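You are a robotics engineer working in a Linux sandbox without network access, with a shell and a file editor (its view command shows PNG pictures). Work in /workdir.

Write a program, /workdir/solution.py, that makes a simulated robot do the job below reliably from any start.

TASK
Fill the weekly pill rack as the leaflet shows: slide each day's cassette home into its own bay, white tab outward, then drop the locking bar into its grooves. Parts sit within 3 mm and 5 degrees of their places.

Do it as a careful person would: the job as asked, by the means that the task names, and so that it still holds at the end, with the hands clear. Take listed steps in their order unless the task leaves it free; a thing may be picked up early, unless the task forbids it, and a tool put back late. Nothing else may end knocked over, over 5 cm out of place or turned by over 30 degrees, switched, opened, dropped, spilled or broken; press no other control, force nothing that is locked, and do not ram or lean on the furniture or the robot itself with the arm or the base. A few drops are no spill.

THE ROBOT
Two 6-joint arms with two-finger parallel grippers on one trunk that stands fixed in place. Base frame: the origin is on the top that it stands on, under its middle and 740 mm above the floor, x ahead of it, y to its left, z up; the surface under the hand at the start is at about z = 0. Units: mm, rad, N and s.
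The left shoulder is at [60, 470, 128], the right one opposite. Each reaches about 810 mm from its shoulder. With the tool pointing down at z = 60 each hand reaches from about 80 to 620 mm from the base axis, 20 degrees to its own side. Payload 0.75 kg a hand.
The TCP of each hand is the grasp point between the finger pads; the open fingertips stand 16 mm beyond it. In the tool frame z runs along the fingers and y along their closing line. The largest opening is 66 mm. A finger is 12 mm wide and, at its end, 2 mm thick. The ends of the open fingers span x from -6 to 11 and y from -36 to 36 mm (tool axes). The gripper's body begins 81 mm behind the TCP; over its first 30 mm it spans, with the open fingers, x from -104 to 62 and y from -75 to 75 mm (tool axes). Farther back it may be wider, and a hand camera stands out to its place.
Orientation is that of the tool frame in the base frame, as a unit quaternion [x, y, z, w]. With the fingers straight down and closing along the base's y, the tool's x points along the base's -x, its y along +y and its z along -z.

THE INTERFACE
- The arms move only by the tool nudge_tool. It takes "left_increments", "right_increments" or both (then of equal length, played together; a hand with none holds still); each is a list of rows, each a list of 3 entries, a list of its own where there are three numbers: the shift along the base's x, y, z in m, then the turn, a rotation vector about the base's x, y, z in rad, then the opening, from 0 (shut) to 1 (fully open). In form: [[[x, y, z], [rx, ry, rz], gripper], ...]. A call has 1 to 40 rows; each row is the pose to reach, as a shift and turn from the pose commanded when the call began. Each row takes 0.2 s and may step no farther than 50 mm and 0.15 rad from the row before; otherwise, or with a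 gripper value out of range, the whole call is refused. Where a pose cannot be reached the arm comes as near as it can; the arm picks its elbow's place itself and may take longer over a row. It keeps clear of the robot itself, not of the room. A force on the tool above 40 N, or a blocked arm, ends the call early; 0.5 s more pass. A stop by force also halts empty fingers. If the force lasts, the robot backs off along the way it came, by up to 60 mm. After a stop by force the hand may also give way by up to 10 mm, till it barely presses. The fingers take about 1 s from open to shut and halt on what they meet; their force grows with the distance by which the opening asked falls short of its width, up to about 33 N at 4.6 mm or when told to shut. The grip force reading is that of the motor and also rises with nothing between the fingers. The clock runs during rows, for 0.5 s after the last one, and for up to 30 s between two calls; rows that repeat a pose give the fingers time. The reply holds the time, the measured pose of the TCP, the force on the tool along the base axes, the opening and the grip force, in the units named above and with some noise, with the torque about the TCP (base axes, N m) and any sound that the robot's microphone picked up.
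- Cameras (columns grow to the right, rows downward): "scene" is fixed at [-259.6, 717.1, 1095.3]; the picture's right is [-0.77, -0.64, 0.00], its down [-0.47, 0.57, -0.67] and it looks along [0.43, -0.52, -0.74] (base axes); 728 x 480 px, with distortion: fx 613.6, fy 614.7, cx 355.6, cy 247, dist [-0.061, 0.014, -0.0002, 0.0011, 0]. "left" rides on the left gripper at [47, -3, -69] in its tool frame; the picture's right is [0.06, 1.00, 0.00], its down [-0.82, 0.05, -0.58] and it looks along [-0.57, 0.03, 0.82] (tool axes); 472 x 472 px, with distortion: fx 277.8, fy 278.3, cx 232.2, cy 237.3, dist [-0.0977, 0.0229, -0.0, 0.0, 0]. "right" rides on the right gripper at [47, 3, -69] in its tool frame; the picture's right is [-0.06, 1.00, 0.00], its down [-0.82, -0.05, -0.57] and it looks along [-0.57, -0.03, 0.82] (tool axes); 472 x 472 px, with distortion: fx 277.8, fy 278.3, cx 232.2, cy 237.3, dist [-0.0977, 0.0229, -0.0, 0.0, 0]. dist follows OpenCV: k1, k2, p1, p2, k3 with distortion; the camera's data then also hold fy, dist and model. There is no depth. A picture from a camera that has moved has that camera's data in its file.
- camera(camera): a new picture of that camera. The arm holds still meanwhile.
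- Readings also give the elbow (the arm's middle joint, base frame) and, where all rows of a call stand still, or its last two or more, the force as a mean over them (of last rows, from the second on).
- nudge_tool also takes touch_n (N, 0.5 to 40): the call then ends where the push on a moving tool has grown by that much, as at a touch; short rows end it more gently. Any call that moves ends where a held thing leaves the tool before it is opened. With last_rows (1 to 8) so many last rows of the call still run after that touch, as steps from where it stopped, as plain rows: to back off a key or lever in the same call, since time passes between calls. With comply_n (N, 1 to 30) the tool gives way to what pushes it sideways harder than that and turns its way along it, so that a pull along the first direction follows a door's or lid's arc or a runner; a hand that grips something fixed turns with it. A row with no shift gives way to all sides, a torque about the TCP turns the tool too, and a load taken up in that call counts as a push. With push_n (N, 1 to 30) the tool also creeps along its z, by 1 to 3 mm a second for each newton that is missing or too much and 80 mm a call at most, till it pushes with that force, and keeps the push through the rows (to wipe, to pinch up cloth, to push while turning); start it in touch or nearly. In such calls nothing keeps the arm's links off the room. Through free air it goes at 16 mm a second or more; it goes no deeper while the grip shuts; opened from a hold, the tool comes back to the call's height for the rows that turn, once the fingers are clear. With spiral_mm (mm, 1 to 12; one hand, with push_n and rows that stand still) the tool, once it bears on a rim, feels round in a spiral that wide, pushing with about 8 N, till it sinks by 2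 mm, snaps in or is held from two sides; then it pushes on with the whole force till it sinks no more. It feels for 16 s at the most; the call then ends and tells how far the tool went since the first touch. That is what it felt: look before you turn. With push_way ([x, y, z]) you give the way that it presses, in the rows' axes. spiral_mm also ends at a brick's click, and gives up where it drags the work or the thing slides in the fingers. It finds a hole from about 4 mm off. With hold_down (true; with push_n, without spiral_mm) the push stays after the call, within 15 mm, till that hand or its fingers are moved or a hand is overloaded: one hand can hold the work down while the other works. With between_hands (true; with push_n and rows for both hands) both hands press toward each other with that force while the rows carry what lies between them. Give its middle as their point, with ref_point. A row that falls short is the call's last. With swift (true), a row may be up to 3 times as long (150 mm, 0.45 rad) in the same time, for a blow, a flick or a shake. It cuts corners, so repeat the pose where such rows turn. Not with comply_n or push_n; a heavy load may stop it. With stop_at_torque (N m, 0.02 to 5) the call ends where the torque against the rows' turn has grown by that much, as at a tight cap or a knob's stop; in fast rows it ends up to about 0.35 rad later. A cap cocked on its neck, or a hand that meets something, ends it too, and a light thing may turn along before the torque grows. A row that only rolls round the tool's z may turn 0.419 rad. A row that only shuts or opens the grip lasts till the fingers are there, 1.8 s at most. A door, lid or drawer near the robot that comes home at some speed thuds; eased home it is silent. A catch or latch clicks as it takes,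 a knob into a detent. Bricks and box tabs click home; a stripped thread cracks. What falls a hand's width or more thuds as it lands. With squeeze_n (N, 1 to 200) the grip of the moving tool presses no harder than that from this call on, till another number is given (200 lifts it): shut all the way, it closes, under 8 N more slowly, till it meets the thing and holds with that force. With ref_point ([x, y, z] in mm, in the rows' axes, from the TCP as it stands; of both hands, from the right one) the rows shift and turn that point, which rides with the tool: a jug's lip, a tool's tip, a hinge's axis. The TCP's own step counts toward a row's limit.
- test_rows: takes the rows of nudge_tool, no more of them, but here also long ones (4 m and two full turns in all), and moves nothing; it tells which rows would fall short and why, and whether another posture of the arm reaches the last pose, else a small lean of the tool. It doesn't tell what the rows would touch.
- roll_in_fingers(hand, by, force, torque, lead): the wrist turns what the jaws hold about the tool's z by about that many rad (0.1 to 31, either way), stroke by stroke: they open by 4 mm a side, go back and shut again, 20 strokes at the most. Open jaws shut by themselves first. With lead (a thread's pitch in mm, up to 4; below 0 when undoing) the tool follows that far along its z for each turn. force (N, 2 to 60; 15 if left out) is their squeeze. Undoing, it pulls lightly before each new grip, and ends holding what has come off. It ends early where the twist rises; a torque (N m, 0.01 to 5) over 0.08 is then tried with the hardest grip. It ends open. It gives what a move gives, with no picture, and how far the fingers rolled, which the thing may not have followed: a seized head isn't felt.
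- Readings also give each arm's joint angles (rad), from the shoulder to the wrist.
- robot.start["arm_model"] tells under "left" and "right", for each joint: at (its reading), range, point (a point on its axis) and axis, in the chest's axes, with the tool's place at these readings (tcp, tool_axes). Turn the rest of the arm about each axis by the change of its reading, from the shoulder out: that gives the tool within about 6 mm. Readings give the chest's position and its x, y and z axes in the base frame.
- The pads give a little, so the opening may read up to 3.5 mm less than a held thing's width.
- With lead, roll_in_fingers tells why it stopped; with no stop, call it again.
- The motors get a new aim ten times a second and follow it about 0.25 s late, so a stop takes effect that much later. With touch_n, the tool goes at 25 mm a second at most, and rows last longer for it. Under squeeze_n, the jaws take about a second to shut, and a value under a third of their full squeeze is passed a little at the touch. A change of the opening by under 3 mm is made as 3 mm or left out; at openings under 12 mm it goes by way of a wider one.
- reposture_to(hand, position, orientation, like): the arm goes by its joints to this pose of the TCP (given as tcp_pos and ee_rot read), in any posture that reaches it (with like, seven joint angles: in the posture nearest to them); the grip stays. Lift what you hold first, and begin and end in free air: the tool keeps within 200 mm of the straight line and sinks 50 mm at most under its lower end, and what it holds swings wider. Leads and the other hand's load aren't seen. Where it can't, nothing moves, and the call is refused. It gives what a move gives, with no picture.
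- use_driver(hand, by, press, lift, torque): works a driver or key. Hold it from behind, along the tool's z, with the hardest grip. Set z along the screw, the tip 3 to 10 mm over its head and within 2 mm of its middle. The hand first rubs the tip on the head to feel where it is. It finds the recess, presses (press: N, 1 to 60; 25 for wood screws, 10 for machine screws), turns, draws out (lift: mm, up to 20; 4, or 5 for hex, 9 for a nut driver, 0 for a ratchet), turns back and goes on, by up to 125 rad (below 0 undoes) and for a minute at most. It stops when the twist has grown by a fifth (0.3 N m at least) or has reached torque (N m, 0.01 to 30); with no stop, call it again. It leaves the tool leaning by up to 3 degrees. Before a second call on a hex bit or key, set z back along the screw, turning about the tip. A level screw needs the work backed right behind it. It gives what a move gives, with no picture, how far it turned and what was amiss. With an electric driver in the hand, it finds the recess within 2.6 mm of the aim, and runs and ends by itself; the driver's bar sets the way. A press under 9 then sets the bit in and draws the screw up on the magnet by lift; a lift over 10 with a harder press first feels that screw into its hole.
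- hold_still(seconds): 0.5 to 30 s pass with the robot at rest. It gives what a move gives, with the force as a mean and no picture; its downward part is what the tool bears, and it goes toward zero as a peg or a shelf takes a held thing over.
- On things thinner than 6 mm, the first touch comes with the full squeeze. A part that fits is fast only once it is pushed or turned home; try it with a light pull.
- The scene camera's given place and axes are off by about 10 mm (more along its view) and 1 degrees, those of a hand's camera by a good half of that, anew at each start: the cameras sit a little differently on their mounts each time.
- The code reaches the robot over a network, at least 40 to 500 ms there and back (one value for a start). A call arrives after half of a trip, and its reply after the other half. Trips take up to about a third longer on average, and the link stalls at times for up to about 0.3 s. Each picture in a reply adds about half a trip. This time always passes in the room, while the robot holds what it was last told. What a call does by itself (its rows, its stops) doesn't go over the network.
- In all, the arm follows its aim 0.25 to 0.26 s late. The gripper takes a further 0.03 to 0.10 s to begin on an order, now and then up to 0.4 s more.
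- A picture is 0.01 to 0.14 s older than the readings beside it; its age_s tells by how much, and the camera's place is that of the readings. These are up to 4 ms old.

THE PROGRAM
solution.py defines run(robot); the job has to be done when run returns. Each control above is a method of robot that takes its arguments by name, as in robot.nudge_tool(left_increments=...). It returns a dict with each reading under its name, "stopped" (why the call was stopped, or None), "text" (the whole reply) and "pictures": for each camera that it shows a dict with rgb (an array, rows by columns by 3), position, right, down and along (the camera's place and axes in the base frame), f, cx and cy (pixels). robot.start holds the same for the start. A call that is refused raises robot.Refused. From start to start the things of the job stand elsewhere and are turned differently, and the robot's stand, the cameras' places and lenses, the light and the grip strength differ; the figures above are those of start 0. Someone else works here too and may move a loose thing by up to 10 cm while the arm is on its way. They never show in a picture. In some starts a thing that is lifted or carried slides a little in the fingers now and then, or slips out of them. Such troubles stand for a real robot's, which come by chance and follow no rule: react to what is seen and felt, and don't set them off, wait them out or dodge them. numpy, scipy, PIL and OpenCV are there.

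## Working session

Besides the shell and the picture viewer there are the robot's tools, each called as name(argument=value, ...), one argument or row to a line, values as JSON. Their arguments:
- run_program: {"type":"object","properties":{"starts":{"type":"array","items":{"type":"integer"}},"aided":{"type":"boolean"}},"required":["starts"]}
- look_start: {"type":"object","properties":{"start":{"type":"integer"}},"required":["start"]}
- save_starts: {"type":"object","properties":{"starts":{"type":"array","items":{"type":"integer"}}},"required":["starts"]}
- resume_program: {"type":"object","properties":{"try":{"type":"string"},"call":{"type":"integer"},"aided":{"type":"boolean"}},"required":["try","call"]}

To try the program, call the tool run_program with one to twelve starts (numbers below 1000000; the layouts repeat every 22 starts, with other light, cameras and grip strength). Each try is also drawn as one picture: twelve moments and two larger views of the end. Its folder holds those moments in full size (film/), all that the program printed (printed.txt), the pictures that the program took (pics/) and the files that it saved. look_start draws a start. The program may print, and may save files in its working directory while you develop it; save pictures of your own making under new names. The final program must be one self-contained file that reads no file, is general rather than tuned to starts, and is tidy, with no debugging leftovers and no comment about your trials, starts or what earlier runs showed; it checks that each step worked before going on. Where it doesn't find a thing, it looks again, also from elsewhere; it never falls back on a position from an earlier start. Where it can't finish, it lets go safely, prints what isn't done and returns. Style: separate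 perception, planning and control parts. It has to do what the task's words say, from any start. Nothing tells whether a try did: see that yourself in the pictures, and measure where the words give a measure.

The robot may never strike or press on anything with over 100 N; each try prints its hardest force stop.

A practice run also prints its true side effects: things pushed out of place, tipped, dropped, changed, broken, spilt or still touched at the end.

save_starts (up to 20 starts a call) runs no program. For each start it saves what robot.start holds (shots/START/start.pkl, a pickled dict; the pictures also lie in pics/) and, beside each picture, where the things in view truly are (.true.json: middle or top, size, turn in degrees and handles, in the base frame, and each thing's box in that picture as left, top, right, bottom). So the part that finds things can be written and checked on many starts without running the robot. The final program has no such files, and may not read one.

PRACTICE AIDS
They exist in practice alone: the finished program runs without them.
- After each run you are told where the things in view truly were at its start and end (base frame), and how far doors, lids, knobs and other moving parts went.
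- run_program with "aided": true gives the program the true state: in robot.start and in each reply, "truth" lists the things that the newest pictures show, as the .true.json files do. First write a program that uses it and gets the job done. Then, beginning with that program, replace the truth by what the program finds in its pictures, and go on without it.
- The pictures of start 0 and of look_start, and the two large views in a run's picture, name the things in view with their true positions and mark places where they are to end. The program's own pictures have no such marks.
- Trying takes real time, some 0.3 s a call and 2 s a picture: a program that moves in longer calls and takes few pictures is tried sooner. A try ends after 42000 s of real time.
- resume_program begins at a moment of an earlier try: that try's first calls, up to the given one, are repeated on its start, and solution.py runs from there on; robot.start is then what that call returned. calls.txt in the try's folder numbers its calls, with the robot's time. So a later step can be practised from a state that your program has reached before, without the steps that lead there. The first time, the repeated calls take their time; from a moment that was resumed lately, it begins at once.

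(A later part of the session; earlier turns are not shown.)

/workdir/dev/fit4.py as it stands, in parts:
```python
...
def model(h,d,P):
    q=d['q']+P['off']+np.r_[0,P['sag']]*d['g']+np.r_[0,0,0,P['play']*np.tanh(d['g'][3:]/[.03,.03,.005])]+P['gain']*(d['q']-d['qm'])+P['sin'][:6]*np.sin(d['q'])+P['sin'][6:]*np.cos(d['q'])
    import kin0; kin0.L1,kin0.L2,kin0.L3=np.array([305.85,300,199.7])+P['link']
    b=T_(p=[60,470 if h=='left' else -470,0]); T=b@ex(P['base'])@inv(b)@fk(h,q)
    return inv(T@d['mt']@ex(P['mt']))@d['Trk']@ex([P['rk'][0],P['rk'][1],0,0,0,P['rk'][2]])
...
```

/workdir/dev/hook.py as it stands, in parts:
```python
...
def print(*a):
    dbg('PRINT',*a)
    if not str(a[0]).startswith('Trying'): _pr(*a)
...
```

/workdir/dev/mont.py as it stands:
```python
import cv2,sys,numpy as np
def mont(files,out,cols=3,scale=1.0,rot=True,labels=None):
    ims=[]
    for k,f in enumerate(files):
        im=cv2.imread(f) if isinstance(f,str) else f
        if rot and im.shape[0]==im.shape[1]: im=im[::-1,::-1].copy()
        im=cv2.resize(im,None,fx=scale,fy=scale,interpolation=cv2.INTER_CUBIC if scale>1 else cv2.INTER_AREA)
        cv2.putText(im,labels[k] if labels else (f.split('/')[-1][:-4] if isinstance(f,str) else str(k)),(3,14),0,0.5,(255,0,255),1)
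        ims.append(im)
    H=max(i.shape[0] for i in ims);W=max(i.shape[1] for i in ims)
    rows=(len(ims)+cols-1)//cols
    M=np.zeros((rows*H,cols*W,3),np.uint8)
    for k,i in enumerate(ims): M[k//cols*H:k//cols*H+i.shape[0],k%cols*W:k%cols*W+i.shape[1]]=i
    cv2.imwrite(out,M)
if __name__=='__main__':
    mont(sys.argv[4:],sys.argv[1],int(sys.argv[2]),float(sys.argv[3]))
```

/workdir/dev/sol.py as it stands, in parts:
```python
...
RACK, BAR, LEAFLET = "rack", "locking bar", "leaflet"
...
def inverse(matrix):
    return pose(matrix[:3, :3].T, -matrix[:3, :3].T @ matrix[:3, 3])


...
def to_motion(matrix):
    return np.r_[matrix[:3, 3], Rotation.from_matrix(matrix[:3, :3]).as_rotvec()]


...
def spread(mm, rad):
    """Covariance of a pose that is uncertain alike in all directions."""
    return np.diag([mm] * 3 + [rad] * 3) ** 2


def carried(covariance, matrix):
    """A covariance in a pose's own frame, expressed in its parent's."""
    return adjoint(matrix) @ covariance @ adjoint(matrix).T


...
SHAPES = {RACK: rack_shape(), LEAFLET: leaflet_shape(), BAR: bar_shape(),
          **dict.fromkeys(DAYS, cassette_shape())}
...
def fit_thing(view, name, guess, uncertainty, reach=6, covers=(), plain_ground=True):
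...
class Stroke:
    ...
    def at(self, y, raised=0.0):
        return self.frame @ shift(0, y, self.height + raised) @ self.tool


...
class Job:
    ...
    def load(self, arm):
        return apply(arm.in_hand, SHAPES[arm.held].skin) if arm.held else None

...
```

```bash
cd /workdir && cat src/00_head.py src/10_robot.py src/70_control.py; cut -c1-160 src/20_models.in
```

```text
"""Fill the weekly pill rack: seven cassettes into their bays, then the locking bar.

Parts, in this order: geometry, robot model, object models, perception, map,
planning, control, task.  Units are mm and rad.  Poses are 4 x 4 matrices; small
motions are 6-vectors (shift, rotation vector).
"""
import base64
import collections
import copy
import functools
import itertools
import zlib
from dataclasses import dataclass

import cv2
import numpy as np
from scipy.spatial.transform import Rotation

HANDS = ("right", "left")
DAYS = ("Monday", "Tuesday", "Wednesday", "Thursday", "Friday", "Saturday", "Sunday")
RACK, BAR, LEAFLET = "rack", "locking bar", "leaflet"


class Trouble(Exception):
    """A step did not work out."""


# ======================================================================================
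# Geometry
# ======================================================================================

X, Y, Z = np.eye(3)


def pose(rotation=np.eye(3), position=(0, 0, 0)):
    matrix = np.eye(4)
    matrix[:3, :3], matrix[:3, 3] = rotation, position
    return matrix


def shift(x=0.0, y=0.0, z=0.0):
    return pose(position=(x, y, z))


def turn(axis, angle):
    """Pose turned about coordinate axis 0, 1 or 2."""
    matrix = np.eye(4)
    i, j = (axis + 1) % 3, (axis + 2) % 3
    matrix[i, i] = matrix[j, j] = np.cos(angle)
    matrix[j, i], matrix[i, j] = np.sin(angle), -np.sin(angle)
    return matrix


def flat_pose(x, y, yaw):
    return shift(x, y) @ turn(2, yaw)


def yaw_of(matrix):
    """Yaw of a thing, taken from its y axis, which stays level when a cassette rolls over."""
    return np.arctan2(-matrix[0, 1], matrix[1, 1])


def inverse(matrix):
    return pose(matrix[:3, :3].T, -matrix[:3, :3].T @ matrix[:3, 3])


def apply(matrix, points):
    return np.asarray(points) @ matrix[:3, :3].T + matrix[:3, 3]


def from_motion(motion):
    return pose(Rotation.from_rotvec(motion[3:]).as_matrix(), motion[:3])


def to_motion(matrix):
    return np.r_[matrix[:3, 3], Rotation.from_matrix(matrix[:3, :3]).as_rotvec()]


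def adjoint(matrix):
    """Carries small motions from a pose's own frame into its parent's."""
    rotation = matrix[:3, :3]
    lever = np.cross(matrix[:3, 3], rotation.T).T
    return np.block([[rotation, lever], [np.zeros((3, 3)), rotation]])


def separation(first, second):
    """How far two poses are apart: distance and angle."""
    return np.linalg.norm(to_motion(inverse(first) @ second).reshape(2, 3), axis=1)


def remoteness(first, second):
    """One figure in mm for how far two poses are apart."""
    return separation(first, second) @ (1, 100)


def blend(start, end, part):
    swing = Rotation.from_matrix(end[:3, :3] @ start[:3, :3].T).as_rotvec()
    return pose(Rotation.from_rotvec(part * swing).as_matrix() @ start[:3, :3],
                start[:3, 3] + part * (end[:3, 3] - start[:3, 3]))


def spread(mm, rad):
    """Covariance of a pose that is uncertain alike in all directions."""
    return np.diag([mm] * 3 + [rad] * 3) ** 2


def carried(covariance, matrix):
    """A covariance in a pose's own frame, expressed in its parent's."""
    return adjoint(matrix) @ covariance @ adjoint(matrix).T


def box(xs, ys, zs):
    """Lower and upper corner of a box."""
    return np.sort(np.array([xs, ys, zs], float).T, axis=0)


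def grown(boxes, margin):
    return np.asarray(boxes) + margin * np.array([[-1.0], [1.0]])


def box_distance(points, corners):
    """Signed distance of points from a box."""
    gap = np.maximum(corners[..., 0, :] - points, points - corners[..., 1, :])
    return np.linalg.norm(np.maximum(gap, 0), axis=-1) + np.minimum(gap.max(-1), 0)


def box_points(corners, step):
    """A grid of points on the faces of a box."""
    axes = [np.linspace(a, b, int(np.ceil((b - a) / step)) + 1) for a, b in corners.T]
    points = np.stack(np.meshgrid(*axes), -1).reshape(-1, 3)
    return points[box_distance(points, corners) > -1e-6]


def behind_boxes(points, eye, boxes):
    """Which points are hidden from the eye by one of the boxes."""
    way = eye - points
    way[np.abs(way) < 1e-9] = 1e-9
    hidden = np.zeros(len(points), bool)
    for low, high in boxes:
        a, b = (low - points) / way, (high - points) / way
        enter, leave = np.minimum(a, b).max(1), np.maximum(a, b).min(1)
        hidden |= (leave > np.maximum(enter, 0)) & (enter < 1)
    return hidden


# ======================================================================================
# Robot model
# ======================================================================================

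FULL_OPENING = 66.0
FINGERTIP = np.array([4.0, 0.0, 16.0])  # middle of the fingers' ends, in the tool frame
# One finger's outline as its camera sees it, with y counted from the finger's pad.
FINGER_OUTLINE = np.array([[-24.6, 6.49, -50.0], [-1.0, -0.11, 14.9], [8.92, 0.27, 15.95],
                           [15.8, 17.14, -20.0]])
FINGER_ROOT = np.array([[27.5, 0.0, -43.0], [27.5, 40.0, -43.0]])
FINGERS_DOWN = pose(np.diag([-1.0, 1.0, -1.0]))


def tool_pose(position, heading, pitch=0.0):
    """Fingers down, camera looking along the heading; a positive pitch points them ahead."""
    return shift(*position) @ turn(2, heading) @ turn(1, -pitch) @ FINGERS_DOWN


def six_joints(values):
    """The readings list seven joints, of which the third is fixed."""
    return np.delete(np.array(values, float), 2, axis=0)


class Kinematics:
    """An arm as built: waist, shoulder, elbow and a wrist whose three axes meet."""

    def __init__(self, start, hand):
        model = start["arm_model"][hand]
        points, axes, angles = (six_joints(model[key]) for key in ("point", "axis", "at"))
        self.limits = six_joints(model["range"])
        self.shoulder = points[1] + start["chest position"]
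        self.sign = np.sign(axes[0, 2])
        upper = points[2] - points[1]
        self.upper = np.linalg.norm(upper)
        self.fore = np.linalg.norm(points[4] - points[2])
        self.hand = np.linalg.norm(model["tcp"] - points[4])
        self.kink = np.arctan2(upper @ np.cross(axes[1], Z), upper[2]) - angles[1]

    def chain(self, q):
        """The tool's pose, and each joint's point and axis."""
        frame = shift(*self.shoulder) @ turn(2, self.sign * q[0])
        elbow = apply(frame @ turn(1, q[1] + self.kink), self.upper * Z)
        forearm = pose(frame[:3, :3], elbow) @ turn(1, q[1] + q[2] - np.pi / 2)
        wrist = forearm @ shift(self.fore) @ turn(0, self.sign * q[3])
        hand = wrist @ turn(1, q[4]) @ turn(0, self.sign * q[5])
        points = [self.shoulder, self.shoulder, elbow] + [wrist[:3, 3]] * 3
        axes = [self.sign * Z, frame[:3, 1], frame[:3, 1], self.sign * forearm[:3, 0],
                wrist[:3, 1], self.sign * hand[:3, 0]]
        return hand @ shift(self.hand) @ turn(1, np.pi / 2), np.array(points), np.array(axes)

    def forward(self, q):
        return self.chain(q)[0]

    def backward(self, tool):
        """Joint angles, elbow up, for a tool pose, or as near to it as the arm reaches."""
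        wrist = tool[:3, 3] - self.hand * tool[:3, 2] - self.shoulder
        length, a, b = np.linalg.norm(wrist), self.upper, self.fore
        reach = np.clip(length, 100, 0.998 * (a + b))
        bearing = np.arctan2(wrist[1], wrist[0])
        lean = np.arccos(wrist[2] / length) - np.arccos((a * a + reach**2 - b * b) / (2 * a * reach))
        bend = np.arccos((reach**2 - a * a - b * b) / (2 * a * b))
        forearm = turn(2, bearing) @ turn(1, lean + bend - np.pi / 2)
        m = forearm.T @ tool @ turn(1, -np.pi / 2)
        return np.array([self.sign * bearing, lean - self.kink, bend + self.kink,
                         self.sign * np.arctan2(m[1, 0], -m[2, 0]),
                         np.arccos(np.clip(m[0, 0], -1, 1)),
                         self.sign * np.arctan2(m[0, 1], m[0, 2])])


class ArmModel:
    """Where the tool and its camera truly are at given joint readings.

    The 18 errors are the joints' zero offsets, the base's pose and the camera's mount.
    """

    ERROR_SIZES = np.array([0.02, 0.015, 0.015, 0.035, 0.04, 0.035]
                           + [3.0] * 3 + [0.007] * 3 + [4.0] * 3 + [0.009] * 3)

    def __init__(self, start, hand):
        self.built = Kinematics(start, hand)
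        tool = self.built.forward(six_joints(start[f"{hand}_joint angles"]))
        self.given_mount = inverse(tool) @ given_camera_pose(start["pictures"][hand])
        self.foot = shift(*self.built.shoulder[:2])
        self.set_errors(np.zeros(18))

    def set_errors(self, errors):
        self.errors = errors
        self.base = self.foot @ from_motion(errors[6:12]) @ inverse(self.foot)
        self.mount = self.given_mount @ from_motion(errors[12:])

    def tool(self, joints):
        return self.base @ self.built.forward(joints + self.errors[:6])

    def camera(self, joints):
        return self.tool(joints) @ self.mount

    def joints(self, tool):
        return self.built.backward(inverse(self.base) @ tool) - self.errors[:6]

    def camera_sensitivity(self, joints):
        """The camera's pose, and how it moves in its own frame with each error."""
        tool, points, axes = self.built.chain(joints + self.errors[:6])
        into_camera = adjoint(inverse(tool @ self.mount))
        by_joint = into_camera @ np.c_[np.cross(points, axes), axes].T
        return (self.base @ tool @ self.mount,
                np.c_[by_joint, into_camera @ adjoint(self.foot), np.eye(6)])


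def given_camera_pose(picture):
    axes = np.c_[picture["right"], picture["down"], picture["along"]]
    return pose(Rotation.from_matrix(axes).as_matrix(), picture["position"])


# ======================================================================================
# Control
# ======================================================================================

ROW_LIMITS = np.array([49.0, 0.148])  # the longest step and turn that a row is given
REST_ROWS = 2
MOST_BIAS = 0.025


def eased(count):
    """Parts of a way for `count` rows, slow at both ends."""
    parts = np.arange(1, count + 1) / count
    return (parts + (1 - np.cos(np.pi * parts)) / 2) / 2


class Lead:
    """By how much each joint's aim has to lead it: its sag, a play toward where it goes, a bias.

    The last two are learnt, by a small Kalman filter for each joint, from where it comes to rest.
    """

    # Sag of each joint per mm of lever of the upper arm, the forearm and the hand.
    SOFTNESS = 1e-5 * np.array([[0, 0, 0], [6, 2.9, 1.6], [0, 3.2, 1.8], [0, 0, 4], [0, 0, 2],
                                [0, 0, 0]])
    PLAY = np.array([0.005, 0.0105, 0.0074, 0.0014, 0.001, 0.0038])
    SCATTER = np.array([0.0012, 0.0018, 0.0025, 0.003, 0.003, 0.0025])

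    def __init__(self, built):
        self.built = built
        self.bias, self.play = np.zeros(6), self.PLAY.copy()
        self.covariance = np.array([np.diag([0.004, 0.15 * play]) ** 2 for play in self.PLAY])

    def aim(self, joints, sense):
        """The pose to command so that the joints come to rest here, arriving in this sense."""
        tool, points, axes = self.built.chain(joints)
        links = np.diff([*points[1:4], tool[:3, 3]], axis=0)
        sag = (self.SOFTNESS * (axes @ np.cross(links, Z).T)).sum(1)
        return self.built.forward(joints + sag + sense * self.play + self.bias)

    def doubt(self, bias, play=0.0):
        self.covariance += np.diag([bias, play]) ** 2

    def forget_place(self, travel):
        """Friction differs from posture to posture, so less of the bias holds after a long move."""
        self.doubt(0.0012 + 0.01 * travel, 0.0001 + 0.001 * travel)

    def learn(self, sense, shortfall):
        slopes = np.c_[np.ones(6), sense]
        shared = np.einsum("jab,jb->ja", self.covariance, slopes)
        gain = shared / ((shared * slopes).sum(1) + self.SCATTER**2)[:, None]
        self.bias = np.clip(self.bias + gain[:, 0] * shortfall, -MOST_BIAS, MOST_BIAS)
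        self.play = np.clip(self.play + gain[:, 1] * shortfall, 0.5 * self.PLAY, 1.6 * self.PLAY)
        self.covariance -= gain[:, :, None] * shared[:, None]


class Arm:
    """Brings a hand to true poses, although its joints stick and sag."""

    ENCODER_STEP = 0.0015

    def __init__(self, robot, hand, model):
        self.robot, self.hand, self.model = robot, hand, model
        self._read(robot.start)
        self.lead, self.sense = Lead(model.built), np.zeros(6)
        self.aim = self.lead.aim(self.joints, self.sense)
        self.opening = FULL_OPENING
        self.held_back = False  # whether something kept the last move far from its end
        self.held = self.in_hand = self.taken_from = None

    def _read(self, reply):
        self.joints = six_joints(reply[f"{self.hand}_joint angles"])
        self.width = reply[f"{self.hand}_grip_width"]

    @property
    def tool(self):
        return self.model.tool(self.joints)

    def _send(self, aims, **options):
        """Play tool poses as rows; False if the call ended early."""
        poses = [self.aim]
        for target in aims:
            count = int(np.ceil(max(*separation(poses[-1], target) / ROW_LIMITS, 1)))
            poses += [blend(poses[-1], target, k / count) for k in range(1, count + 1)]
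        for first in range(1, len(poses), 40):
            rows = [[((p[:3, 3] - self.aim[:3, 3]) / 1000).tolist(),
                     to_motion(p @ inverse(self.aim))[3:].tolist(), self.opening / FULL_OPENING]
                    for p in poses[first:first + 40]]
            reply = self.robot.nudge_tool(**{f"{self.hand}_increments": rows}, **options)
            self._read(reply)
            if reply["stopped"] or "out of reach" in reply["text"]:
                self.sense = np.zeros(6)
                self.aim = self.lead.aim(self.joints, self.sense)
                self.lead.doubt(0.01)
                return False
            self.aim = poses[first + len(rows) - 1]
        return True

    def follow(self, path, learn=True, **options):
        """Go through tool poses, one for each row, and come to rest."""
        start, aims = self.joints, []
        reached = start.copy()
        for tool in path:
            wanted = self.model.joints(tool)
            moves = np.abs(wanted - reached) > 0.8 * self.ENCODER_STEP
            self.sense = np.where(moves, np.sign(wanted - reached), self.sense)
            reached = np.where(moves, wanted, reached)
            aims.append(self.lead.aim(reached, self.sense))
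        done = self._send(aims + aims[-1:] * REST_ROWS, **options)
        self.held_back = np.linalg.norm((self.tool - self.model.tool(reached))[:3, 3]) > 9
        self.lead.forget_place(np.linalg.norm(reached - start))
        if done and learn and not self.held_back:
            self.lead.learn(self.sense, reached - self.joints)
        return done

    def straight(self, *targets, step=12.0, **options):
        """Go along straight lines, by about `step` mm a row."""
        path, start = [], self.tool
        for target in targets:
            count = int(np.ceil(max(*separation(start, target) / (step, step / 250), 2)))
            path += [blend(start, target, part) for part in eased(count)]
            start = target
        return self.follow(path, **options)

    def swing_through(self, vias):
        path, start = [], self.tool
        for via in vias:
            length, angle = separation(start, via)
            if length > 0.5 or angle > 0.005:
                turned = np.abs(self.model.joints(via) - self.model.joints(start)).max()
                count = int(np.ceil(max(length / 28, angle / 0.1, turned / 0.1, 2)))
                path += swing(self.model, start, via, eased(count))
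                start = via
        return not path or self.follow(path)

    def settle(self, target, point, tolerance, tries=5):
        """Correct until a point of the tool is where the target pose has it."""
        for _ in range(tries):
            miss = np.linalg.norm(apply(self.tool, point) - apply(target, point), axis=-1).max()
            if miss < tolerance or not self.straight(target) or self.held_back:
                return

    def grip(self, opening, **options):
        self.opening = opening
        return self._send([self.aim] * 3, **options)


# ======================================================================================
# Object models
#
# Every thing has its origin on the table under its middle.  In the rack, y runs into
# the bays and x from Monday to Sunday; in a cassette, y runs from the tab to the nose.
# ======================================================================================

BAY_PITCH, RACK_TOP, FLOOR, CEILING = 32.0, 32.0, 6.0, 29.4
FLOOR_EDGE = 5.0  # the height at which the floor's rounded edge shows
APRON_EDGE, MOUTH, RACK_BACK = -65.8, -42.1, 65.5
RACK_HALF, COVER_HALF = 124.5, 113.2
POST_INSIDE, POST_FRONT, POST_BACK, POST_TOP = 114.0, -64.4, -45.6, 31.3
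GROOVE, GROOVE_HALF, GROOVE_END = -55.0, 5.4, 122.0

CASSETTE_HALF, CASSETTE_TOP, RIM = 14.1, 22.0, 1.9
TAB_END, TAIL, LABEL_END, NOSE = -55.0, -47.8, -30.4, 55.0
TAB_HALF, TAB_LOW, TAB_TOP = 9.0, 2.0, 5.5
HOME = 8.0  # a cassette's origin along the bay when it is pushed home
HUES = dict(zip(DAYS, np.radians([2, 26, 48, 123, 180, 224, 273])))

BAR_HALF, ROD_HALF, ROD_TOP = 121.0, 5.1, 11.3
SIGN_HALF, SIGN_THICK, SIGN_LOW, SIGN_TOP = 23.6, 4.1, 28.7, 43.3

LEAFLET_HALF, LEAFLET_TOP, LEAFLET_FRONT, LEAFLET_LEAN = 210.0, 265.0, -98.0, np.radians(30)

# What is printed on the rack's cover and on the leaflet: packed bits, column by column.
COVER_BITS = (
@PRINT@)
LEAFLET_BITS = (
@LEAFLET@)


def bay_x(day):
    return (DAYS.index(day) - 3) * BAY_PITCH


class Pattern:
    """A flat image on a thing, centred on the origin of `frame`, with rows along its y."""

    def __init__(self, frame, width, height, step):
        self.frame, self.step = frame, step
        self.half = np.array([width, height]) / 2
        self.x, self.y = np.meshgrid(*(np.arange(step / 2 - h, h, step) for h in self.half))
        self.image = np.zeros(self.x.shape, np.float32)

    def unpack(self, text):
        bits = np.unpackbits(np.frombuffer(zlib.decompress(base64.b64decode(text)), np.uint8))
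        self.image[:] = bits[:self.image.size].reshape(self.image.T.shape).T

    def coarse(self, step):
        size = tuple(np.round(2 * self.half / step).astype(int))
        return cv2.GaussianBlur(cv2.resize(self.image, size, interpolation=cv2.INTER_AREA),
                                (0, 0), 1.0)


def cover_print():
    """How dark the ink is on the rack's cover, from 0 to 1."""
    ink = Pattern(shift(0, 12, RACK_TOP), 228, 110, 0.25)
    ink.unpack(COVER_BITS)
    ink.image[ink.y > -12] *= 0.75
    lines = (np.abs(ink.x % BAY_PITCH - BAY_PITCH / 2) < 0.25) & (np.abs(ink.x) < 100)
    ink.image[lines & (np.abs(ink.y + 38.1) < 13.5)] = 0.36
    ink.image = cv2.GaussianBlur(ink.image, (0, 0), 0.8)
    return ink


def leaflet_print():
    face = shift(0, LEAFLET_FRONT, 6) @ turn(0, np.pi / 2 - LEAFLET_LEAN) @ shift(0, 148)
    ink = Pattern(face, 2 * LEAFLET_HALF, 296, 2.0)
    ink.unpack(LEAFLET_BITS)
    for x in (-200, -100, 0, 100, 200):
        ink.image[(np.abs(ink.x - x) < 1.5) & (ink.y > -53) & (ink.y < 121)] += 0.2
    for y in (-140, -54, 34, 120):
        ink.image[(np.abs(ink.y - y) < 1.5) & (np.abs(ink.x) < 201)] += 0.2
    return ink


def strip_pattern(frame, width, height, border):
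    """A plain rectangle on empty ground."""
    strip = Pattern(frame, width + 2 * border, height + 2 * border, 1.0)
    strip.image[(np.abs(strip.x) < width / 2) & (np.abs(strip.y) < height / 2)] = 1
    return strip


def lid_pattern():
    """The coloured parts of a cassette's top."""
    middle = (TAIL + NOSE) / 2
    lid = strip_pattern(shift(0, middle, CASSETTE_TOP), 2 * CASSETTE_HALF, NOSE - TAIL, 6)
    along = lid.y + middle
    lid.image[(np.abs(lid.x) < CASSETTE_HALF - RIM) & (along > LABEL_END) & (along < NOSE - RIM)] = 0
    return lid


class Shape:
    """A thing's solid boxes, and sample points on the edges that show in pictures."""

    def __init__(self, pattern=None, printed=False):
        self.pattern, self.printed = pattern, printed
        self.boxes = np.zeros((0, 2, 3))
        self.points, self.along, self.rising = np.zeros((3, 0, 3))
        self.faces = np.zeros((0, 2, 3))

    def add_box(self, corners):
        self.boxes = np.r_[self.boxes, [corners]]

    def bounds(self):
        return np.array([self.boxes[:, 0].min(0), self.boxes[:, 1].max(0)])

    def skin(self):
        return np.concatenate([box_points(corners, 12) for corners in self.boxes])

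    def add_edge(self, start, end, rising, faces=np.zeros((2, 3)), step=3.0):
        """`rising` points to the side with the higher picture value (zero if unknown).

        An edge with two face normals counts only while it lies on the silhouette.
        """
        start, end = np.array(start, float), np.array(end, float)
        length = np.linalg.norm(end - start)
        count = max(2, int(length / (step if length > 40 else step / 2)))
        inset = min(1.5 / length, 0.25)
        parts = np.linspace(inset, 1 - inset, count)[:, None]
        self.points = np.r_[self.points, start + parts * (end - start)]
        self.along = np.r_[self.along, [(end - start) / length] * count]
        self.rising = np.r_[self.rising, [rising] * count]
        self.faces = np.r_[self.faces, [faces] * count]

    def add_silhouette(self, corners, outward):
        """A box with its outline; `outward` is +1 if it is darker than what is around it."""
        self.add_box(corners)
        for axis, sides in itertools.product(range(3), itertools.product((0, 1), repeat=2)):
            ends, faces = corners.copy(), np.zeros((2, 3))
            for k, (other, side) in enumerate(zip(((axis + 1) % 3, (axis + 2) % 3), sides)):
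                ends[:, other], faces[k, other] = corners[side, other], 2 * side - 1
            self.add_edge(*ends, outward * faces.sum(0), faces)

    def add_frame(self, corners, outward):
        """A flat rectangle on a face, given as a box without thickness."""
        flat = [k for k in range(3) if corners[1, k] > corners[0, k]]
        for axis, side in itertools.product(flat, (0, 1)):
            ends = corners.copy()
            ends[:, axis] = corners[side, axis]
            self.add_edge(*ends, outward * (2 * side - 1) * np.eye(3)[axis])


def rack_shape():
    shape = Shape(cover_print(), printed=True)
    w, c = RACK_HALF, COVER_HALF
    shape.add_box(box((-w, w), (APRON_EDGE, RACK_BACK), (0, FLOOR_EDGE)))
    shape.add_box(box((-c, c), (MOUTH, RACK_BACK), (CEILING, RACK_TOP)))
    shape.add_box(box((-c, c), (RACK_BACK - 2, RACK_BACK), (FLOOR, RACK_TOP)))
    shape.add_edge((-c, RACK_BACK, RACK_TOP), (c, RACK_BACK, RACK_TOP), -Y)
    shape.add_edge((-c, MOUTH, CEILING), (c, MOUTH, CEILING), Z)
    shape.add_edge((-w, APRON_EDGE, FLOOR_EDGE), (w, APRON_EDGE, FLOOR_EDGE), Y + Z)
    for x in (np.arange(8) - 3.5) * BAY_PITCH:
        shape.add_box(box((x - 0.9, x + 0.9), (MOUTH, RACK_BACK), (FLOOR, CEILING)))
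        for s in (-1, 1):
            if abs(x + s) < c - 1:
                face = x + 0.9 * s
                shape.add_edge((face, MOUTH, FLOOR + 5), (face, MOUTH, CEILING - 1), -s * X)
    for s in (-1, 1):
        shape.add_edge((s * c, MOUTH, RACK_TOP), (s * c, RACK_BACK, RACK_TOP), -s * X)
        shape.add_edge((s * w, POST_BACK, FLOOR_EDGE), (s * w, RACK_BACK, FLOOR_EDGE), -s * X)
        add_post(shape, s)
    return shape


def add_post(shape, s):
    """The grey post on side s with its groove for the bar."""
    inner, outer, end = s * POST_INSIDE, s * RACK_HALF, s * GROOVE_END
    front, back = GROOVE - GROOVE_HALF, GROOVE + GROOVE_HALF
    height = (FLOOR, POST_TOP)
    shape.add_box(box((inner, outer), (POST_FRONT, front), height))
    shape.add_box(box((inner, outer), (back, POST_BACK), height))
    shape.add_box(box((end, outer), (POST_FRONT, POST_BACK), height))
    for x, y, rising in ((inner, POST_FRONT, -s * X), (outer, POST_FRONT, s * X),
                         (inner, POST_BACK, -s * X)):
        shape.add_edge((x, y, FLOOR), (x, y, POST_TOP), rising)
    shape.add_edge((inner, POST_FRONT, FLOOR_EDGE), (outer, POST_FRONT, FLOOR_EDGE), -Y)
    shape.add_edge((inner, POST_BACK, POST_TOP), (outer, POST_BACK, POST_TOP), Y)
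    shape.add_edge((outer, POST_FRONT, POST_TOP), (outer, POST_BACK, POST_TOP), s * X)


def cassette_shape():
    """Its edges are those of the coloured body, seen in the day's colour."""
    h = CASSETTE_HALF
    shape = Shape(strip_pattern(shift(0, (TAIL + NOSE) / 2, CASSETTE_TOP / 2), 34, 106, 10))
    shape.add_silhouette(box((-h, h), (TAIL, NOSE), (0, CASSETTE_TOP)), -1)
    shape.add_frame(box((RIM - h, h - RIM), (LABEL_END, NOSE - RIM), [CASSETTE_TOP] * 2), 1)
    shape.add_box(box((-TAB_HALF, TAB_HALF), (TAB_END, TAIL), (TAB_LOW, TAB_TOP)))
    shape.add_edge((-TAB_HALF, TAIL, TAB_TOP), (TAB_HALF, TAIL, TAB_TOP), Z)
    return shape


def bar_shape():
    """A rod that bears a sign on two legs; the sign has a white label on both faces."""
    shape = Shape(strip_pattern(shift(0, 0, ROD_TOP / 2), 2 * BAR_HALF, 13, 14))
    shape.add_silhouette(box((-BAR_HALF, BAR_HALF), (-ROD_HALF, ROD_HALF), (0.6, ROD_TOP)), 1)
    shape.add_silhouette(box((-SIGN_HALF, SIGN_HALF), (-SIGN_THICK, SIGN_THICK),
                             (SIGN_LOW, SIGN_TOP)), 1)
    for s in (-1, 1):
        shape.add_silhouette(box((s * 14.7, s * 17.6), (-3.5, 3.5), (ROD_TOP, SIGN_LOW)), 1)
        shape.add_frame(box((-21.2, 21.2), [s * SIGN_THICK] * 2, (29.2, 41.7)), -1)
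    return shape


def leaflet_shape():
    """The sheet on its stand, as a flight of steps."""
    shape = Shape(leaflet_print(), printed=True)
    for low in np.arange(0, LEAFLET_TOP, 19):
        front = LEAFLET_FRONT + low * np.tan(LEAFLET_LEAN)
        shape.add_box(box((-LEAFLET_HALF, LEAFLET_HALF), (front, -LEAFLET_FRONT), (low, low + 19)))
    return shape


def finger_outline(opening, side):
    return (FINGER_OUTLINE + (0, opening / 2, 0)) * (1, side, 1)


def finger_shape(opening):
    shape = Shape()
    for side in (-1, 1):
        root, far, near, flank = finger_outline(opening, side)
        shape.add_edge(root, far, -side * Y, step=2.0)
        shape.add_edge(far, near, -side * Y, step=2.0)
        shape.add_edge(near, flank, X + Z, step=2.0)
    return shape


CASSETTE_LID = lid_pattern()
SHAPES = {RACK: rack_shape(), LEAFLET: leaflet_shape(), BAR: bar_shape(),
          **dict.fromkeys(DAYS, cassette_shape())}
```

```bash
cd /workdir && cat dev/hook.py dev/rec.py dev/ed.py dev/sum.py dev/show.py dev/t12.py; cat dev/dry.py
```

```text
def _wrap(cls,n,show=None):
    f=getattr(cls,n)
    def g(self,*a,**k):
        d=' '.join(x if isinstance(x,str) else getattr(x,'hand','') for x in a)
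        r=self.robot; old=r.tag; r.tag=n+' '+d; dbg('>',n,d,'call',len(r.log)-1)
        try: return f(self,*a,**k)
        except Trouble as e:
            if not hasattr(e,'told'): e.told=1; dbg('!! Trouble',e,'call',len(r.log)-1)
            raise
        finally: r.tag=old
    setattr(cls,n,g)
for _n in 'pick lay_down slide_in push_home seat_bar shove verify stand_up'.split():
    if hasattr(Job,_n): _wrap(Job,_n)
_look=Job.look
def _l(self,arm):
    r=self.robot; before=set(self.world.poses); ih=arm.in_hand
    try: seen=_look(self,arm)
    finally: r.states[len(r.log)-1]=({h:m.errors for h,m in self.world.models.items()},dict(self.world.poses),self.world.jitter,arm.held,arm.in_hand,dict(self.depths),self.world.covariance.astype('f4'))
    s='  look#%d %s %s'%(len(r.log)-1,arm.hand[0],','.join(n[:3] for n in seen))
    if before-set(self.world.poses): s+=' LOST '+str(before-set(self.world.poses))
    if arm.held:
        s+=' slid '+str((to_motion(inverse(ih)@arm.in_hand)*[1,1,1,1e3,1e3,1e3]).round(1))
        if RACK in seen and not r.tag.startswith('lay'):
            w=self.in_rack(arm)
            if arm.held in DAYS: s+=' nose '+str((to_motion(w@shift(0,NOSE))*[1,1,1,1e3,1e3,1e3]-[bay_x(arm.held),MOUTH,FLOOR,0,0,0]).round(1))
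            else: s+=' bar '+str((to_motion(w)*[1,1,1,1e3,1e3,1e3]-[0,GROOVE,POST_TOP,0,0,0]).round(1))
    dbg(s); return seen
Job.look=_l
_md=Job.measure_depth
def _m(self,day,*a):
    r=_md(self,day,*a); dbg('  depth',day,round(self.depths.get(day,-999),1),'rack',self.world.poses[RACK][:2,3].round(1),round(np.degrees(yaw_of(self.world.poses[RACK])),1)); return r
Job.measure_depth=_m
_ig=Watcher.in_grooves
def _g(self):
    w=_ig(self); dbg('  grooves',None if w is None else (to_motion(w)*[1,1,1,1e3,1e3,1e3]).round(1)); return w
Watcher.in_grooves=_g
_st=Arm.swing_through
def _s(self,vias):
    r=_st(self,vias); e=to_motion(self.tool@inverse(vias[-1])); m=(self.tool-vias[-1])[:3,3]
    dbg('  swing',self.hand[0],len(vias),'z',round(max(v[2,3] for v in vias[:-1])),'miss',m.round(1),(e[3:]*1e3).round()); return r
Arm.swing_through=_s
_pr=print
def print(*a):
    dbg('PRINT',*a)
    if not str(a[0]).startswith('Trying'): _pr(*a)
def dbg(*a): _pr(*a,file=_dbg,flush=True)
_run0=run
def run(robot):
    robot=Rec(robot)
    try: _run0(robot)
    finally: robot.save()
MOST_TROUBLES=8
import pickle as _pk
class Rec:
    def __init__(s,robot):
        s.r=robot; s.start=robot.start; s.log=[('start',{},robot.start)]; s.Refused=robot.Refused; s.tag=''; s.states={}
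    def __getattr__(s,n):
        f=getattr(s.r,n)
        def g(**kw):
            o=f(**kw); s.log.append((n,dict(kw,tag=s.tag),o)); return o
        return g
    def save(s): _pk.dump(s.log,open('log.pkl','wb')); _pk.dump(s.states,open('states.pkl','wb'))
def tname(n):
    if 'rack' in n: return RACK
    if 'bar' in n: return BAR
    if 'leaflet' in n: return LEAFLET
    return n.split()[0].capitalize()
def truth_poses(tr):
    return {tname(t['name']):shift(0,0,t['foot_top_z'][0])@flat_pose(t['centre'][0],t['centre'][1],np.radians(t['yaw'])) for t in tr}
_dbg=open('dbg.txt','w')
def dbg(*a): print(*a,file=_dbg,flush=True)
np.set_printoptions(precision=2,suppress=True,linewidth=170)
def sub(p,*pairs):
    p='/workdir/'+p; s=open(p).read()
    for a,b in pairs:
        assert s.count(a)==1,(p,a,s.count(a))
        s=s.replace(a,b)
    open(p,'w').write(s)
def between(p,a,b,new):
    p='/workdir/'+p; s=open(p).read(); i=s.index(a); j=s.index(b,i) if b else len(s); open(p,'w').write(s[:i]+new+s[j:])
# summary of runs: python dev/sum.py RUN [v]
import sys,glob,re,pickle
for d in sorted(glob.glob('/workdir/runs/'+sys.argv[1]+'*'),key=lambda d:(d.split('/')[-1][:3],int(d.split('start')[1]))):
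    try: T=open(d+'/dbg.txt').read().split('\n')
    except OSError: continue
    seq=''; n=0
    for l in T:
        if l.startswith('> '):
            w=l.split(); k=w[1]
            seq+={'pick':' '+w[2][:2]+('' if k!='pick' else w[-3][0]),'lay_down':'L','slide_in':'S','push_home':'P','seat_bar':'B','shove':' shove'+w[2][:2],'verify':'v'}.get(k,' '+k)
        if 'slid' in l and ('nose' in l or 'bar [' in l): seq+='.'
        if l.startswith('PRINT Trying'): seq+='!'
    print(d.split('/')[-1],seq)
    for l in T:
        if l.startswith('!!') or l.startswith('PRINT Gave'): print('    ',l[3:].replace('Trouble ',''))
# usage: show.py run scale call call ...
from tools import *
import glob
d=rundir(sys.argv[1])
L=pickle.load(open(d+'/log.pkl','rb')); S=pickle.load(open(d+'/states.pkl','rb')); st=L[0][2]
ims=[];lab=[]
for c in map(int,sys.argv[3:]):
    h=L[c][1]['camera']; w=[o[h+'_grip_width'] for _,_,o in L[:c] if h+'_grip_width' in o][-1]
    E,P,jit,held,ih,depths=S[c][:6]; m=ArmModel(st,h); m.set_errors(E[h])
    v=View(h,Lens(st['pictures'][h]),m,L[c][2]['pictures'][h],w); C=inverse(v.camera@from_motion(jit))
    items=[(SHAPES[n],C@p) for n,p in P.items()]
    if held: items.append((SHAPES[held],inverse(m.mount)@ih))
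    if RACK in P: items+=[(SHAPES[n],C@P[RACK]@shift(bay_x(n),y,FLOOR)) for n,y in depths.items()]
    ims.append(draw(v,items)); lab.append(str(c))
mont(ims,'/workdir/v/a.png',min(len(ims),4),float(sys.argv[2])/2,labels=lab)
from replay import *
run=sys.argv[1]; L,S=load(run)
np.set_printoptions(formatter={'float':lambda x:'%5.1f'%x})
g0=inverse(grasps_of(BAR)[0].held)
for c in [c for c in S if S[c][3]==BAR][:8]:
    v,P,ih=at(run,c,c); out=[]
    for t in (False,True):
        g=inverse(v.model.mount)@g0
        f=fit_thing(v,BAR,g,carried(25*Watcher.IN_HAND,inverse(v.model.mount)@shift(4,0,8)),6,(),t)
        out.append('%.2f %s'%(f.matched,to_motion(inverse(g)@f.pose)*[1,1,1,1e3,1e3,1e3]))
    print(c,L[c][1]['tag'][:4],*out)
# dry run of the task logic with perfect arms and sight: dry.py SHAKE layouts...
from tools import *
from multiprocessing import Pool
LAY=pickle.load(open('/workdir/dev/lay.pkl','rb'))
class R:
    class Refused(Exception): pass
def dry(arg):
    n,shake,prep=arg if len(arg)==3 else (*arg,None); rng=np.random.default_rng(n); r=R(); r.start=pickle.load(open('/workdir/shots/%d/start.pkl'%(n%22),'rb'))
    job=Job(r); W=job.world; seq=[]; t0=time.time(); worst=[99,'']
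    for k,p in truth_poses(LAY[n%22]).items(): W.put(k,p,ON_TABLE)
    for _ in range(shake):
        k=rng.choice([*DAYS,BAR,RACK])
        for _ in range(50):
            a=rng.uniform(0,7); d=rng.uniform(30,100); p=shift(d*np.cos(a),d*np.sin(a))@W.poses[k]@turn(2,rng.normal(0,.25))
            if job.planner.clearance(apply(p,SHAPES[k].skin),[k])>3 and p[0,3]>100 and any(job.planner.reaches(h,tool_pose(p[:3,3],0,0)) or job.planner.reaches(h,tool_pose(p[:3,3],np.pi/2,0)) for h in HANDS): W.poses[k]=p; break
    if prep: prep(job)
    for arm in job.arms.values():
        def follow(path,learn=True,arm=arm,**o):
            for p in path:
                q=arm.model.joints(p)
                lim=arm.model.built.limits
                if (q<lim[:,0]).any() or (q>lim[:,1]).any(): seq.append('<LIM%s>'%np.argmax((q<lim[:,0])|(q>lim[:,1])))
                if np.abs(q-arm.joints).max()>.5: seq.append('<JUMP>')
                arm.joints=q
                g=job.planner.gaps(apply(p,job.body(arm))); g=min(g['robot'],g[LEAFLET])
                if g<worst[0]: worst[:]=g,seq[-1] if seq else ''
            return True
        def grip(opening,arm=arm,**o):
            arm.opening=opening; arm.width=width_of(job.cur)-1 if opening==0 and o.get('squeeze_n',0)>10 else opening; return True
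        arm.follow,arm.grip=follow,grip
    def look(arm):
        if not arm.held: arm.grip(FULL_OPENING)
        return set(SHAPES)
    job.look=look; job.calibrate_cameras=job.find_everything=lambda:None; job.watcher.lose=lambda n:None
    job.in_rack=lambda arm:inverse(W.poses[RACK])@arm.tool@arm.in_hand
    def md(day):
        if job.depths[day]==HOME-2: job.depths[day]=min(job.last.end-1-(TAB_END if job.last.height<FLOOR+job.last.heel+3 else TAIL),HOME-.7)
        job.unchecked.remove(day); return True
    job.measure_depth=md; job.measure_bar=lambda:job.unchecked.remove(BAR) or True
    pu=job.push
    def push(name,hand,stroke): job.last=stroke; pu(name,hand,stroke)
    job.push=push; sh=job.shove
    def shove(name,hand,stroke,move):
        m=to_motion(move)*[1,1,0,0,0,rng.uniform(.7,1.3)]+rng.normal(0,1,6)*[2,2,0,0,0,.02]
        def fe(): W.poses[name]=W.poses[name]@from_motion(m)
        job.find_everything=fe
        try: sh(name,hand,stroke,move)
        finally: job.find_everything=lambda:None
        if name==RACK: seq.append('(%d,%d)'%tuple(separation(np.eye(4),job.rack_moved)*[1,57.3]))
    job.shove=shove
    def wrap(nm,f):
        g=getattr(job,nm,None)
        def w(*a,**k):
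            if nm=='pick': job.cur=a[0]
            seq.append(f(*a)); return g(*a,**k)
        if g: setattr(job,nm,w)
    wrap('pick',lambda n,h,g:' '+n[:2]+h[0]); wrap('lay_down',lambda *a:'L'); wrap('slide_in',lambda *a:'S'); wrap('push_home',lambda *a:'P'); wrap('seat_bar',lambda *a:'B'); wrap('shove',lambda n,*a:' >'+n[:2])
    msgs=[]; sol.print=lambda s:msgs.append(s[14:]); sol.MOST_TROUBLES=3
    try: job.work(); [job.withdraw(a) for a in job.arms.values()]
    except Trouble as e: msgs.append('GAVE '+str(e))
    dry.job=job
    return n,not job.undone() and not msgs,'%d %ds gap %.0f %s %s'%(n,time.time()-t0,worst[0],''.join(seq),sorted(set(msgs)))
if __name__=='__main__':
    ns=[int(x) for x in sys.argv[2:]]; quiet=len(ns)==2 and ns[1]>ns[0]+5
    if quiet: ns=range(*ns)
    ok=0
    with Pool(2) as p:
        for n,good,s in p.imap(dry,[(n,int(sys.argv[1])) for n in ns]):
            ok+=good
            if not good or not quiet or '<' in s or n<22 and sys.argv[1]=='0': print(s[:260],flush=True)
    print(ok,'of',len(ns))
```

```bash
cd /workdir && ls runs; python dev/sum.py 016 | head -60; grep -n -B2 -A6 "Trouble\|trouble" runs/016_start3/dbg.txt | head -80
```

```text
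003_start1
004_start1
004_start3
004_start35
005_start35
006_start1
007_start1
007_start3
007_start35
008_start1
009_start1
010_start0
011_start0
012_start0
013_start0
014_start0
014_start2
014_start7
015_start0
015_start2
015_start3
016_start0
016_start10
016_start15
016_start16
016_start3
016_start0  MolS...Pv TulS...Pv WerS...Pv ThlS...Pv FrrL FrrS...Pv SarS...Pv SurS......Pvvvvvvvv lolB..!L lolB.....
     the locking bar has turned in the fingers call 308
016_start3  MorS...PvPv TulS.....Pv WerS...Pv ThrS...Pv FrrS! FrrS...Pv SalL SarS...Pv SurS...Pvvvvvvvv lolL lorB!L lorB......
     the Friday slipped out of the fingers call 198
     the rack is not where it was call 358
016_start10  shovera shovera MorS...Pv TulS...Pv WerS....Pv ThlS...Pv FrrS...Pv Sal! SalS...Pv SurL SulS....Pvvvvvvvv lolB...... shovera
     the Saturday is not where it was call 246
016_start15  shovera MorS...PvPv TulL TurS...PvPv WerS...PvPv ThrS...PvPv FrrS...PvPv SalL SarS...PvPv SurS...PvPvvvvvvvv lolL lorB...v shovera
016_start16  MorS....Pv TulS...Pv ThrL WerS....Pv ThrS....Pv FrrL FrrS...Pv SarS...Pv SurS...Pvvvvvvvv lolL lorB!L lorB...
     the rack is not where it was call 348
102-> slide_in right Friday call 196
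103-  swing r 6 z 77 miss [   9.7 -173.9    5. ] [  6. -21. 655.]
104:!! Trouble the Friday slipped out of the fingers call 198
105-PRINT Trying again: the Friday slipped out of the fingers.
106-  swing r 5 z 156 miss [-1.3 -1.3 -1.3] [2. 4. 1.]
107-  look#201 r Fri,lea,rac
108-> pick Friday right  call 201
109-  swing r 5 z 155 miss [ 1.6  0.4 -0.1] [-6.  3.  3.]
110-  look#203 r Fri,rac
--
209-  swing r 6 z 100 miss [ 0.5  2.3 -0.9] [-3.  2. -1.]
210-  look#358 r loc,lea slid [ 0.2  1.5  0.9  2.4 -2.2 -0.3]
211:!! Trouble the rack is not where it was call 358
212-PRINT Trying again: the rack is not where it was.
213-> lay_down right  call 358
214-  swing r 6 z 99 miss [ 0.3 -1.3  4.9] [ 3. -2. -6.]
215-  look#360 r loc,rac slid [ 0.   0.3 -0.2  2.5 -0.5  0.5]
216-  look#365 r loc,rac
217-  swing r 5 z 156 miss [1.9 0.  1.5] [-6. -6.  5.]
```

```bash
cd /workdir/dev && cat replay.py tools.py sol.py | head -90; cat > t16.py <<'E'
from replay import *
for run,c in (('016.3',358),('016.16',348)):
    L,S=load(run); prev=max(k for k in S if k<c)
    v,P,ih=at(run,c,prev); ih=S[c][4]
    w=inverse(v.camera)@P[RACK]
    for reach in (6,12):
        f=fit_thing(v,RACK,w,carried(spread(2,.015),w),reach,[(inverse(v.model.mount)@ih,SHAPES[BAR].boxes)])
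        print(run,reach,'seen %.2f matched %.2f like %.2f'%(f.seen,f.matched,f.likeness),to_motion(inverse(w)@f.pose)*[1,1,1,1e3,1e3,1e3])
E
python t16.py
```

```text
# offline replay of a logged run with the current sources; stops at call `upto`; returns the Job
from tools import *
import glob
class Stop(Exception): pass
class Fake:
    class Refused(Exception): pass
    def __init__(s,L,upto): s.L=L; s.i=0; s.start=L[0][2]; s.upto=upto
    def __getattr__(s,n):
        def g(**kw):
            if s.i>=s.upto or s.i+1>=len(s.L) or s.L[s.i+1][0]!=n: raise Stop(s.i)
            s.i+=1; return s.L[s.i][2]
        return g
def load(run):
    d=rundir(run)
    return pickle.load(open(d+'/log.pkl','rb')),pickle.load(open(d+'/states.pkl','rb'))
def at(run,c,prev=None):
    """view of call c with the map of the look before it"""
    L,S=load(run); st=L[0][2]
    h=L[c][1]['camera']; w=[o[h+'_grip_width'] for _,_,o in L[:c] if h+'_grip_width' in o][-1]
    E,P,jit,held,ih,depths=S[prev or max(k for k in S if k<c)][:6]; m=ArmModel(st,h); m.set_errors(E[h])
    return View(h,Lens(st['pictures'][h]),m,L[c][2]['pictures'][h],w),P,ih
import pickle,sys,cv2,numpy as np,time
sys.path.insert(0,'/workdir/dev')
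import sol
from sol import *
from mont import mont
np.set_printoptions(precision=2,suppress=True,linewidth=170)
def tname(n):
    if 'rack' in n: return RACK
    if 'bar' in n: return BAR
    if 'leaflet' in n: return LEAFLET
    return n.split()[0].capitalize()
def truth_poses(tr):
    return {tname(t['name']):shift(0,0,t['foot_top_z'][0])@flat_pose(t['centre'][0],t['centre'][1],np.radians(t['yaw'])) for t in tr}
def draw(view,items,scale=2,extra=None):
    im=np.clip(view.rgb[...,::-1],0,255).astype(np.uint8)
    im=cv2.resize(im,None,fx=scale,fy=scale,interpolation=cv2.INTER_CUBIC)
    for shape,where in items:
        _,px,_,_,_=edges_in_view(view,shape,where)
        for p in px:
            cv2.circle(im,tuple(np.round(((p+0.5)*scale-0.5)*16).astype(int)),10,(255,0,255),-1,cv2.LINE_AA,4)
    return im
def load_views(path,errors=None):
    L=pickle.load(open(path,'rb')); st=L[0][2]
    lens=Lens(st['pictures']['right']); M={h:ArmModel(st,h) for h in HANDS}
    if errors:
        for h in M: M[h].set_errors(errors[h])
    w={h:66 for h in HANDS}; out=[]
    for i,(n,kw,o) in enumerate(L):
        for h in HANDS: w[h]=o.get(h+'_grip_width',w[h])
        if n=='camera' and kw['camera'] in HANDS:
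            h=kw['camera']; out.append((kw['tag'],(h,lens,M[h],o['pictures'][h],w[h]),truth_poses(o['truth']) if 'truth' in o else None))
    return out,M
def crop(view,items,centre,half,scale,raw=None):
    c=np.round(centre).astype(int); im=np.clip(view.rgb[...,::-1],0,255).astype(np.uint8) if raw is None else raw[...,::-1].copy()
    A=np.array([[scale,0,scale*(half-c[0])],[0,scale,scale*(half-c[1])]],float)
    im=cv2.warpAffine(im,A,(2*half*scale,)*2,flags=cv2.INTER_CUBIC)
    for shape,where in items:
        for p in edges_in_view(view,shape,where)[1]:
            cv2.circle(im,tuple(np.round((A@np.r_[p,1])*16).astype(int)),14,(255,0,255),-1,cv2.LINE_AA,4)
    return im
def refine(params,build,data,iters=4,reach=2.5,verbose=True):
    """data: list of [view,image,pose,uncertainty]; params: names of sol constants"""
    for it in range(iters):
        shape=build(); D=[]
        for p in params:
            setattr(sol,p,getattr(sol,p)+1e-3); s2=build(); setattr(sol,p,getattr(sol,p)-1e-3)
            if len(s2.points)!=len(shape.points):
                setattr(sol,p,getattr(sol,p)-1e-3); s2=build(); setattr(sol,p,getattr(sol,p)+1e-3); D.append((shape.points-s2.points)/1e-3)
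            else: D.append((s2.points-shape.points)/1e-3)
        D=np.array(D); H=np.eye(len(params))*.5; g=np.zeros(len(params)); res=[]
        for d in data:
            v,im,where,U=d[:4]; f=fit_shape(v,shape,im,where,U,3); d[2]=f.pose
            pts,px,nm,sg,_=edges_in_view(v,shape,f.pose)
            off=edge_offsets(v,im,px,nm,sg,reach*(2 if it==0 else 1)); k=~np.isnan(off); pts,nm,off=pts[k],nm[k],off[k]
            idx=np.linalg.norm(apply(inverse(f.pose),pts)[:,None]-shape.points,axis=2).argmin(1)
            J=v.lens.sensitivity(pts,nm); Jp=np.einsum('nc,pnc->np',J[:,:3]@f.pose[:3,:3],D[:,idx])
            w=1/(1+(off/(2 if it<2 else .7))**2); A=J.T@(J*w[:,None])+np.linalg.inv(U)+(f.information if shape.printed else 0); Bm=J.T@(Jp*w[:,None])
            H+=Jp.T@(Jp*w[:,None])-Bm.T@np.linalg.solve(A,Bm); g+=Jp.T@(w*off)-(0 if shape.printed else Bm.T@np.linalg.solve(A,J.T@(w*off))); res+=list(np.abs(off))
        st=np.linalg.solve(H,g)
        for p,s in zip(params,st): setattr(sol,p,getattr(sol,p)+s)
    if verbose: print('median px %.2f'%np.median(res),{p:(round(float(getattr(sol,p)),2),round(float(e),2)) for p,e in zip(params,np.sqrt(np.diag(np.linalg.inv(H))))})
import glob
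def rundir(r):
    """'015' or '015.3'"""
    return glob.glob('/workdir/runs/'+(r.replace('.','_start') if '.' in r else r+'*'))[0]
"""Fill the weekly pill rack: seven cassettes into their bays, then the locking bar.

Parts, in this order: geometry, robot model, object models, perception, map,
planning, control, task.  Units are mm and rad.  Poses are 4 x 4 matrices; small
016.3 6 seen 0.65 matched 0.89 like 0.97 [ 0.12 -0.07 -0.02  1.36 -0.36 -0.76]
016.3 12 seen 0.65 matched 0.89 like 0.97 [ 0.12 -0.07 -0.02  1.35 -0.37 -0.77]
016.16 6 seen 0.75 matched 0.94 like 0.94 [-0.   -0.09 -0.13  6.62  0.67  0.35]
016.16 12 seen 0.75 matched 0.94 like 0.94 [-0.   -0.09 -0.13  6.65  0.7   0.38]
```

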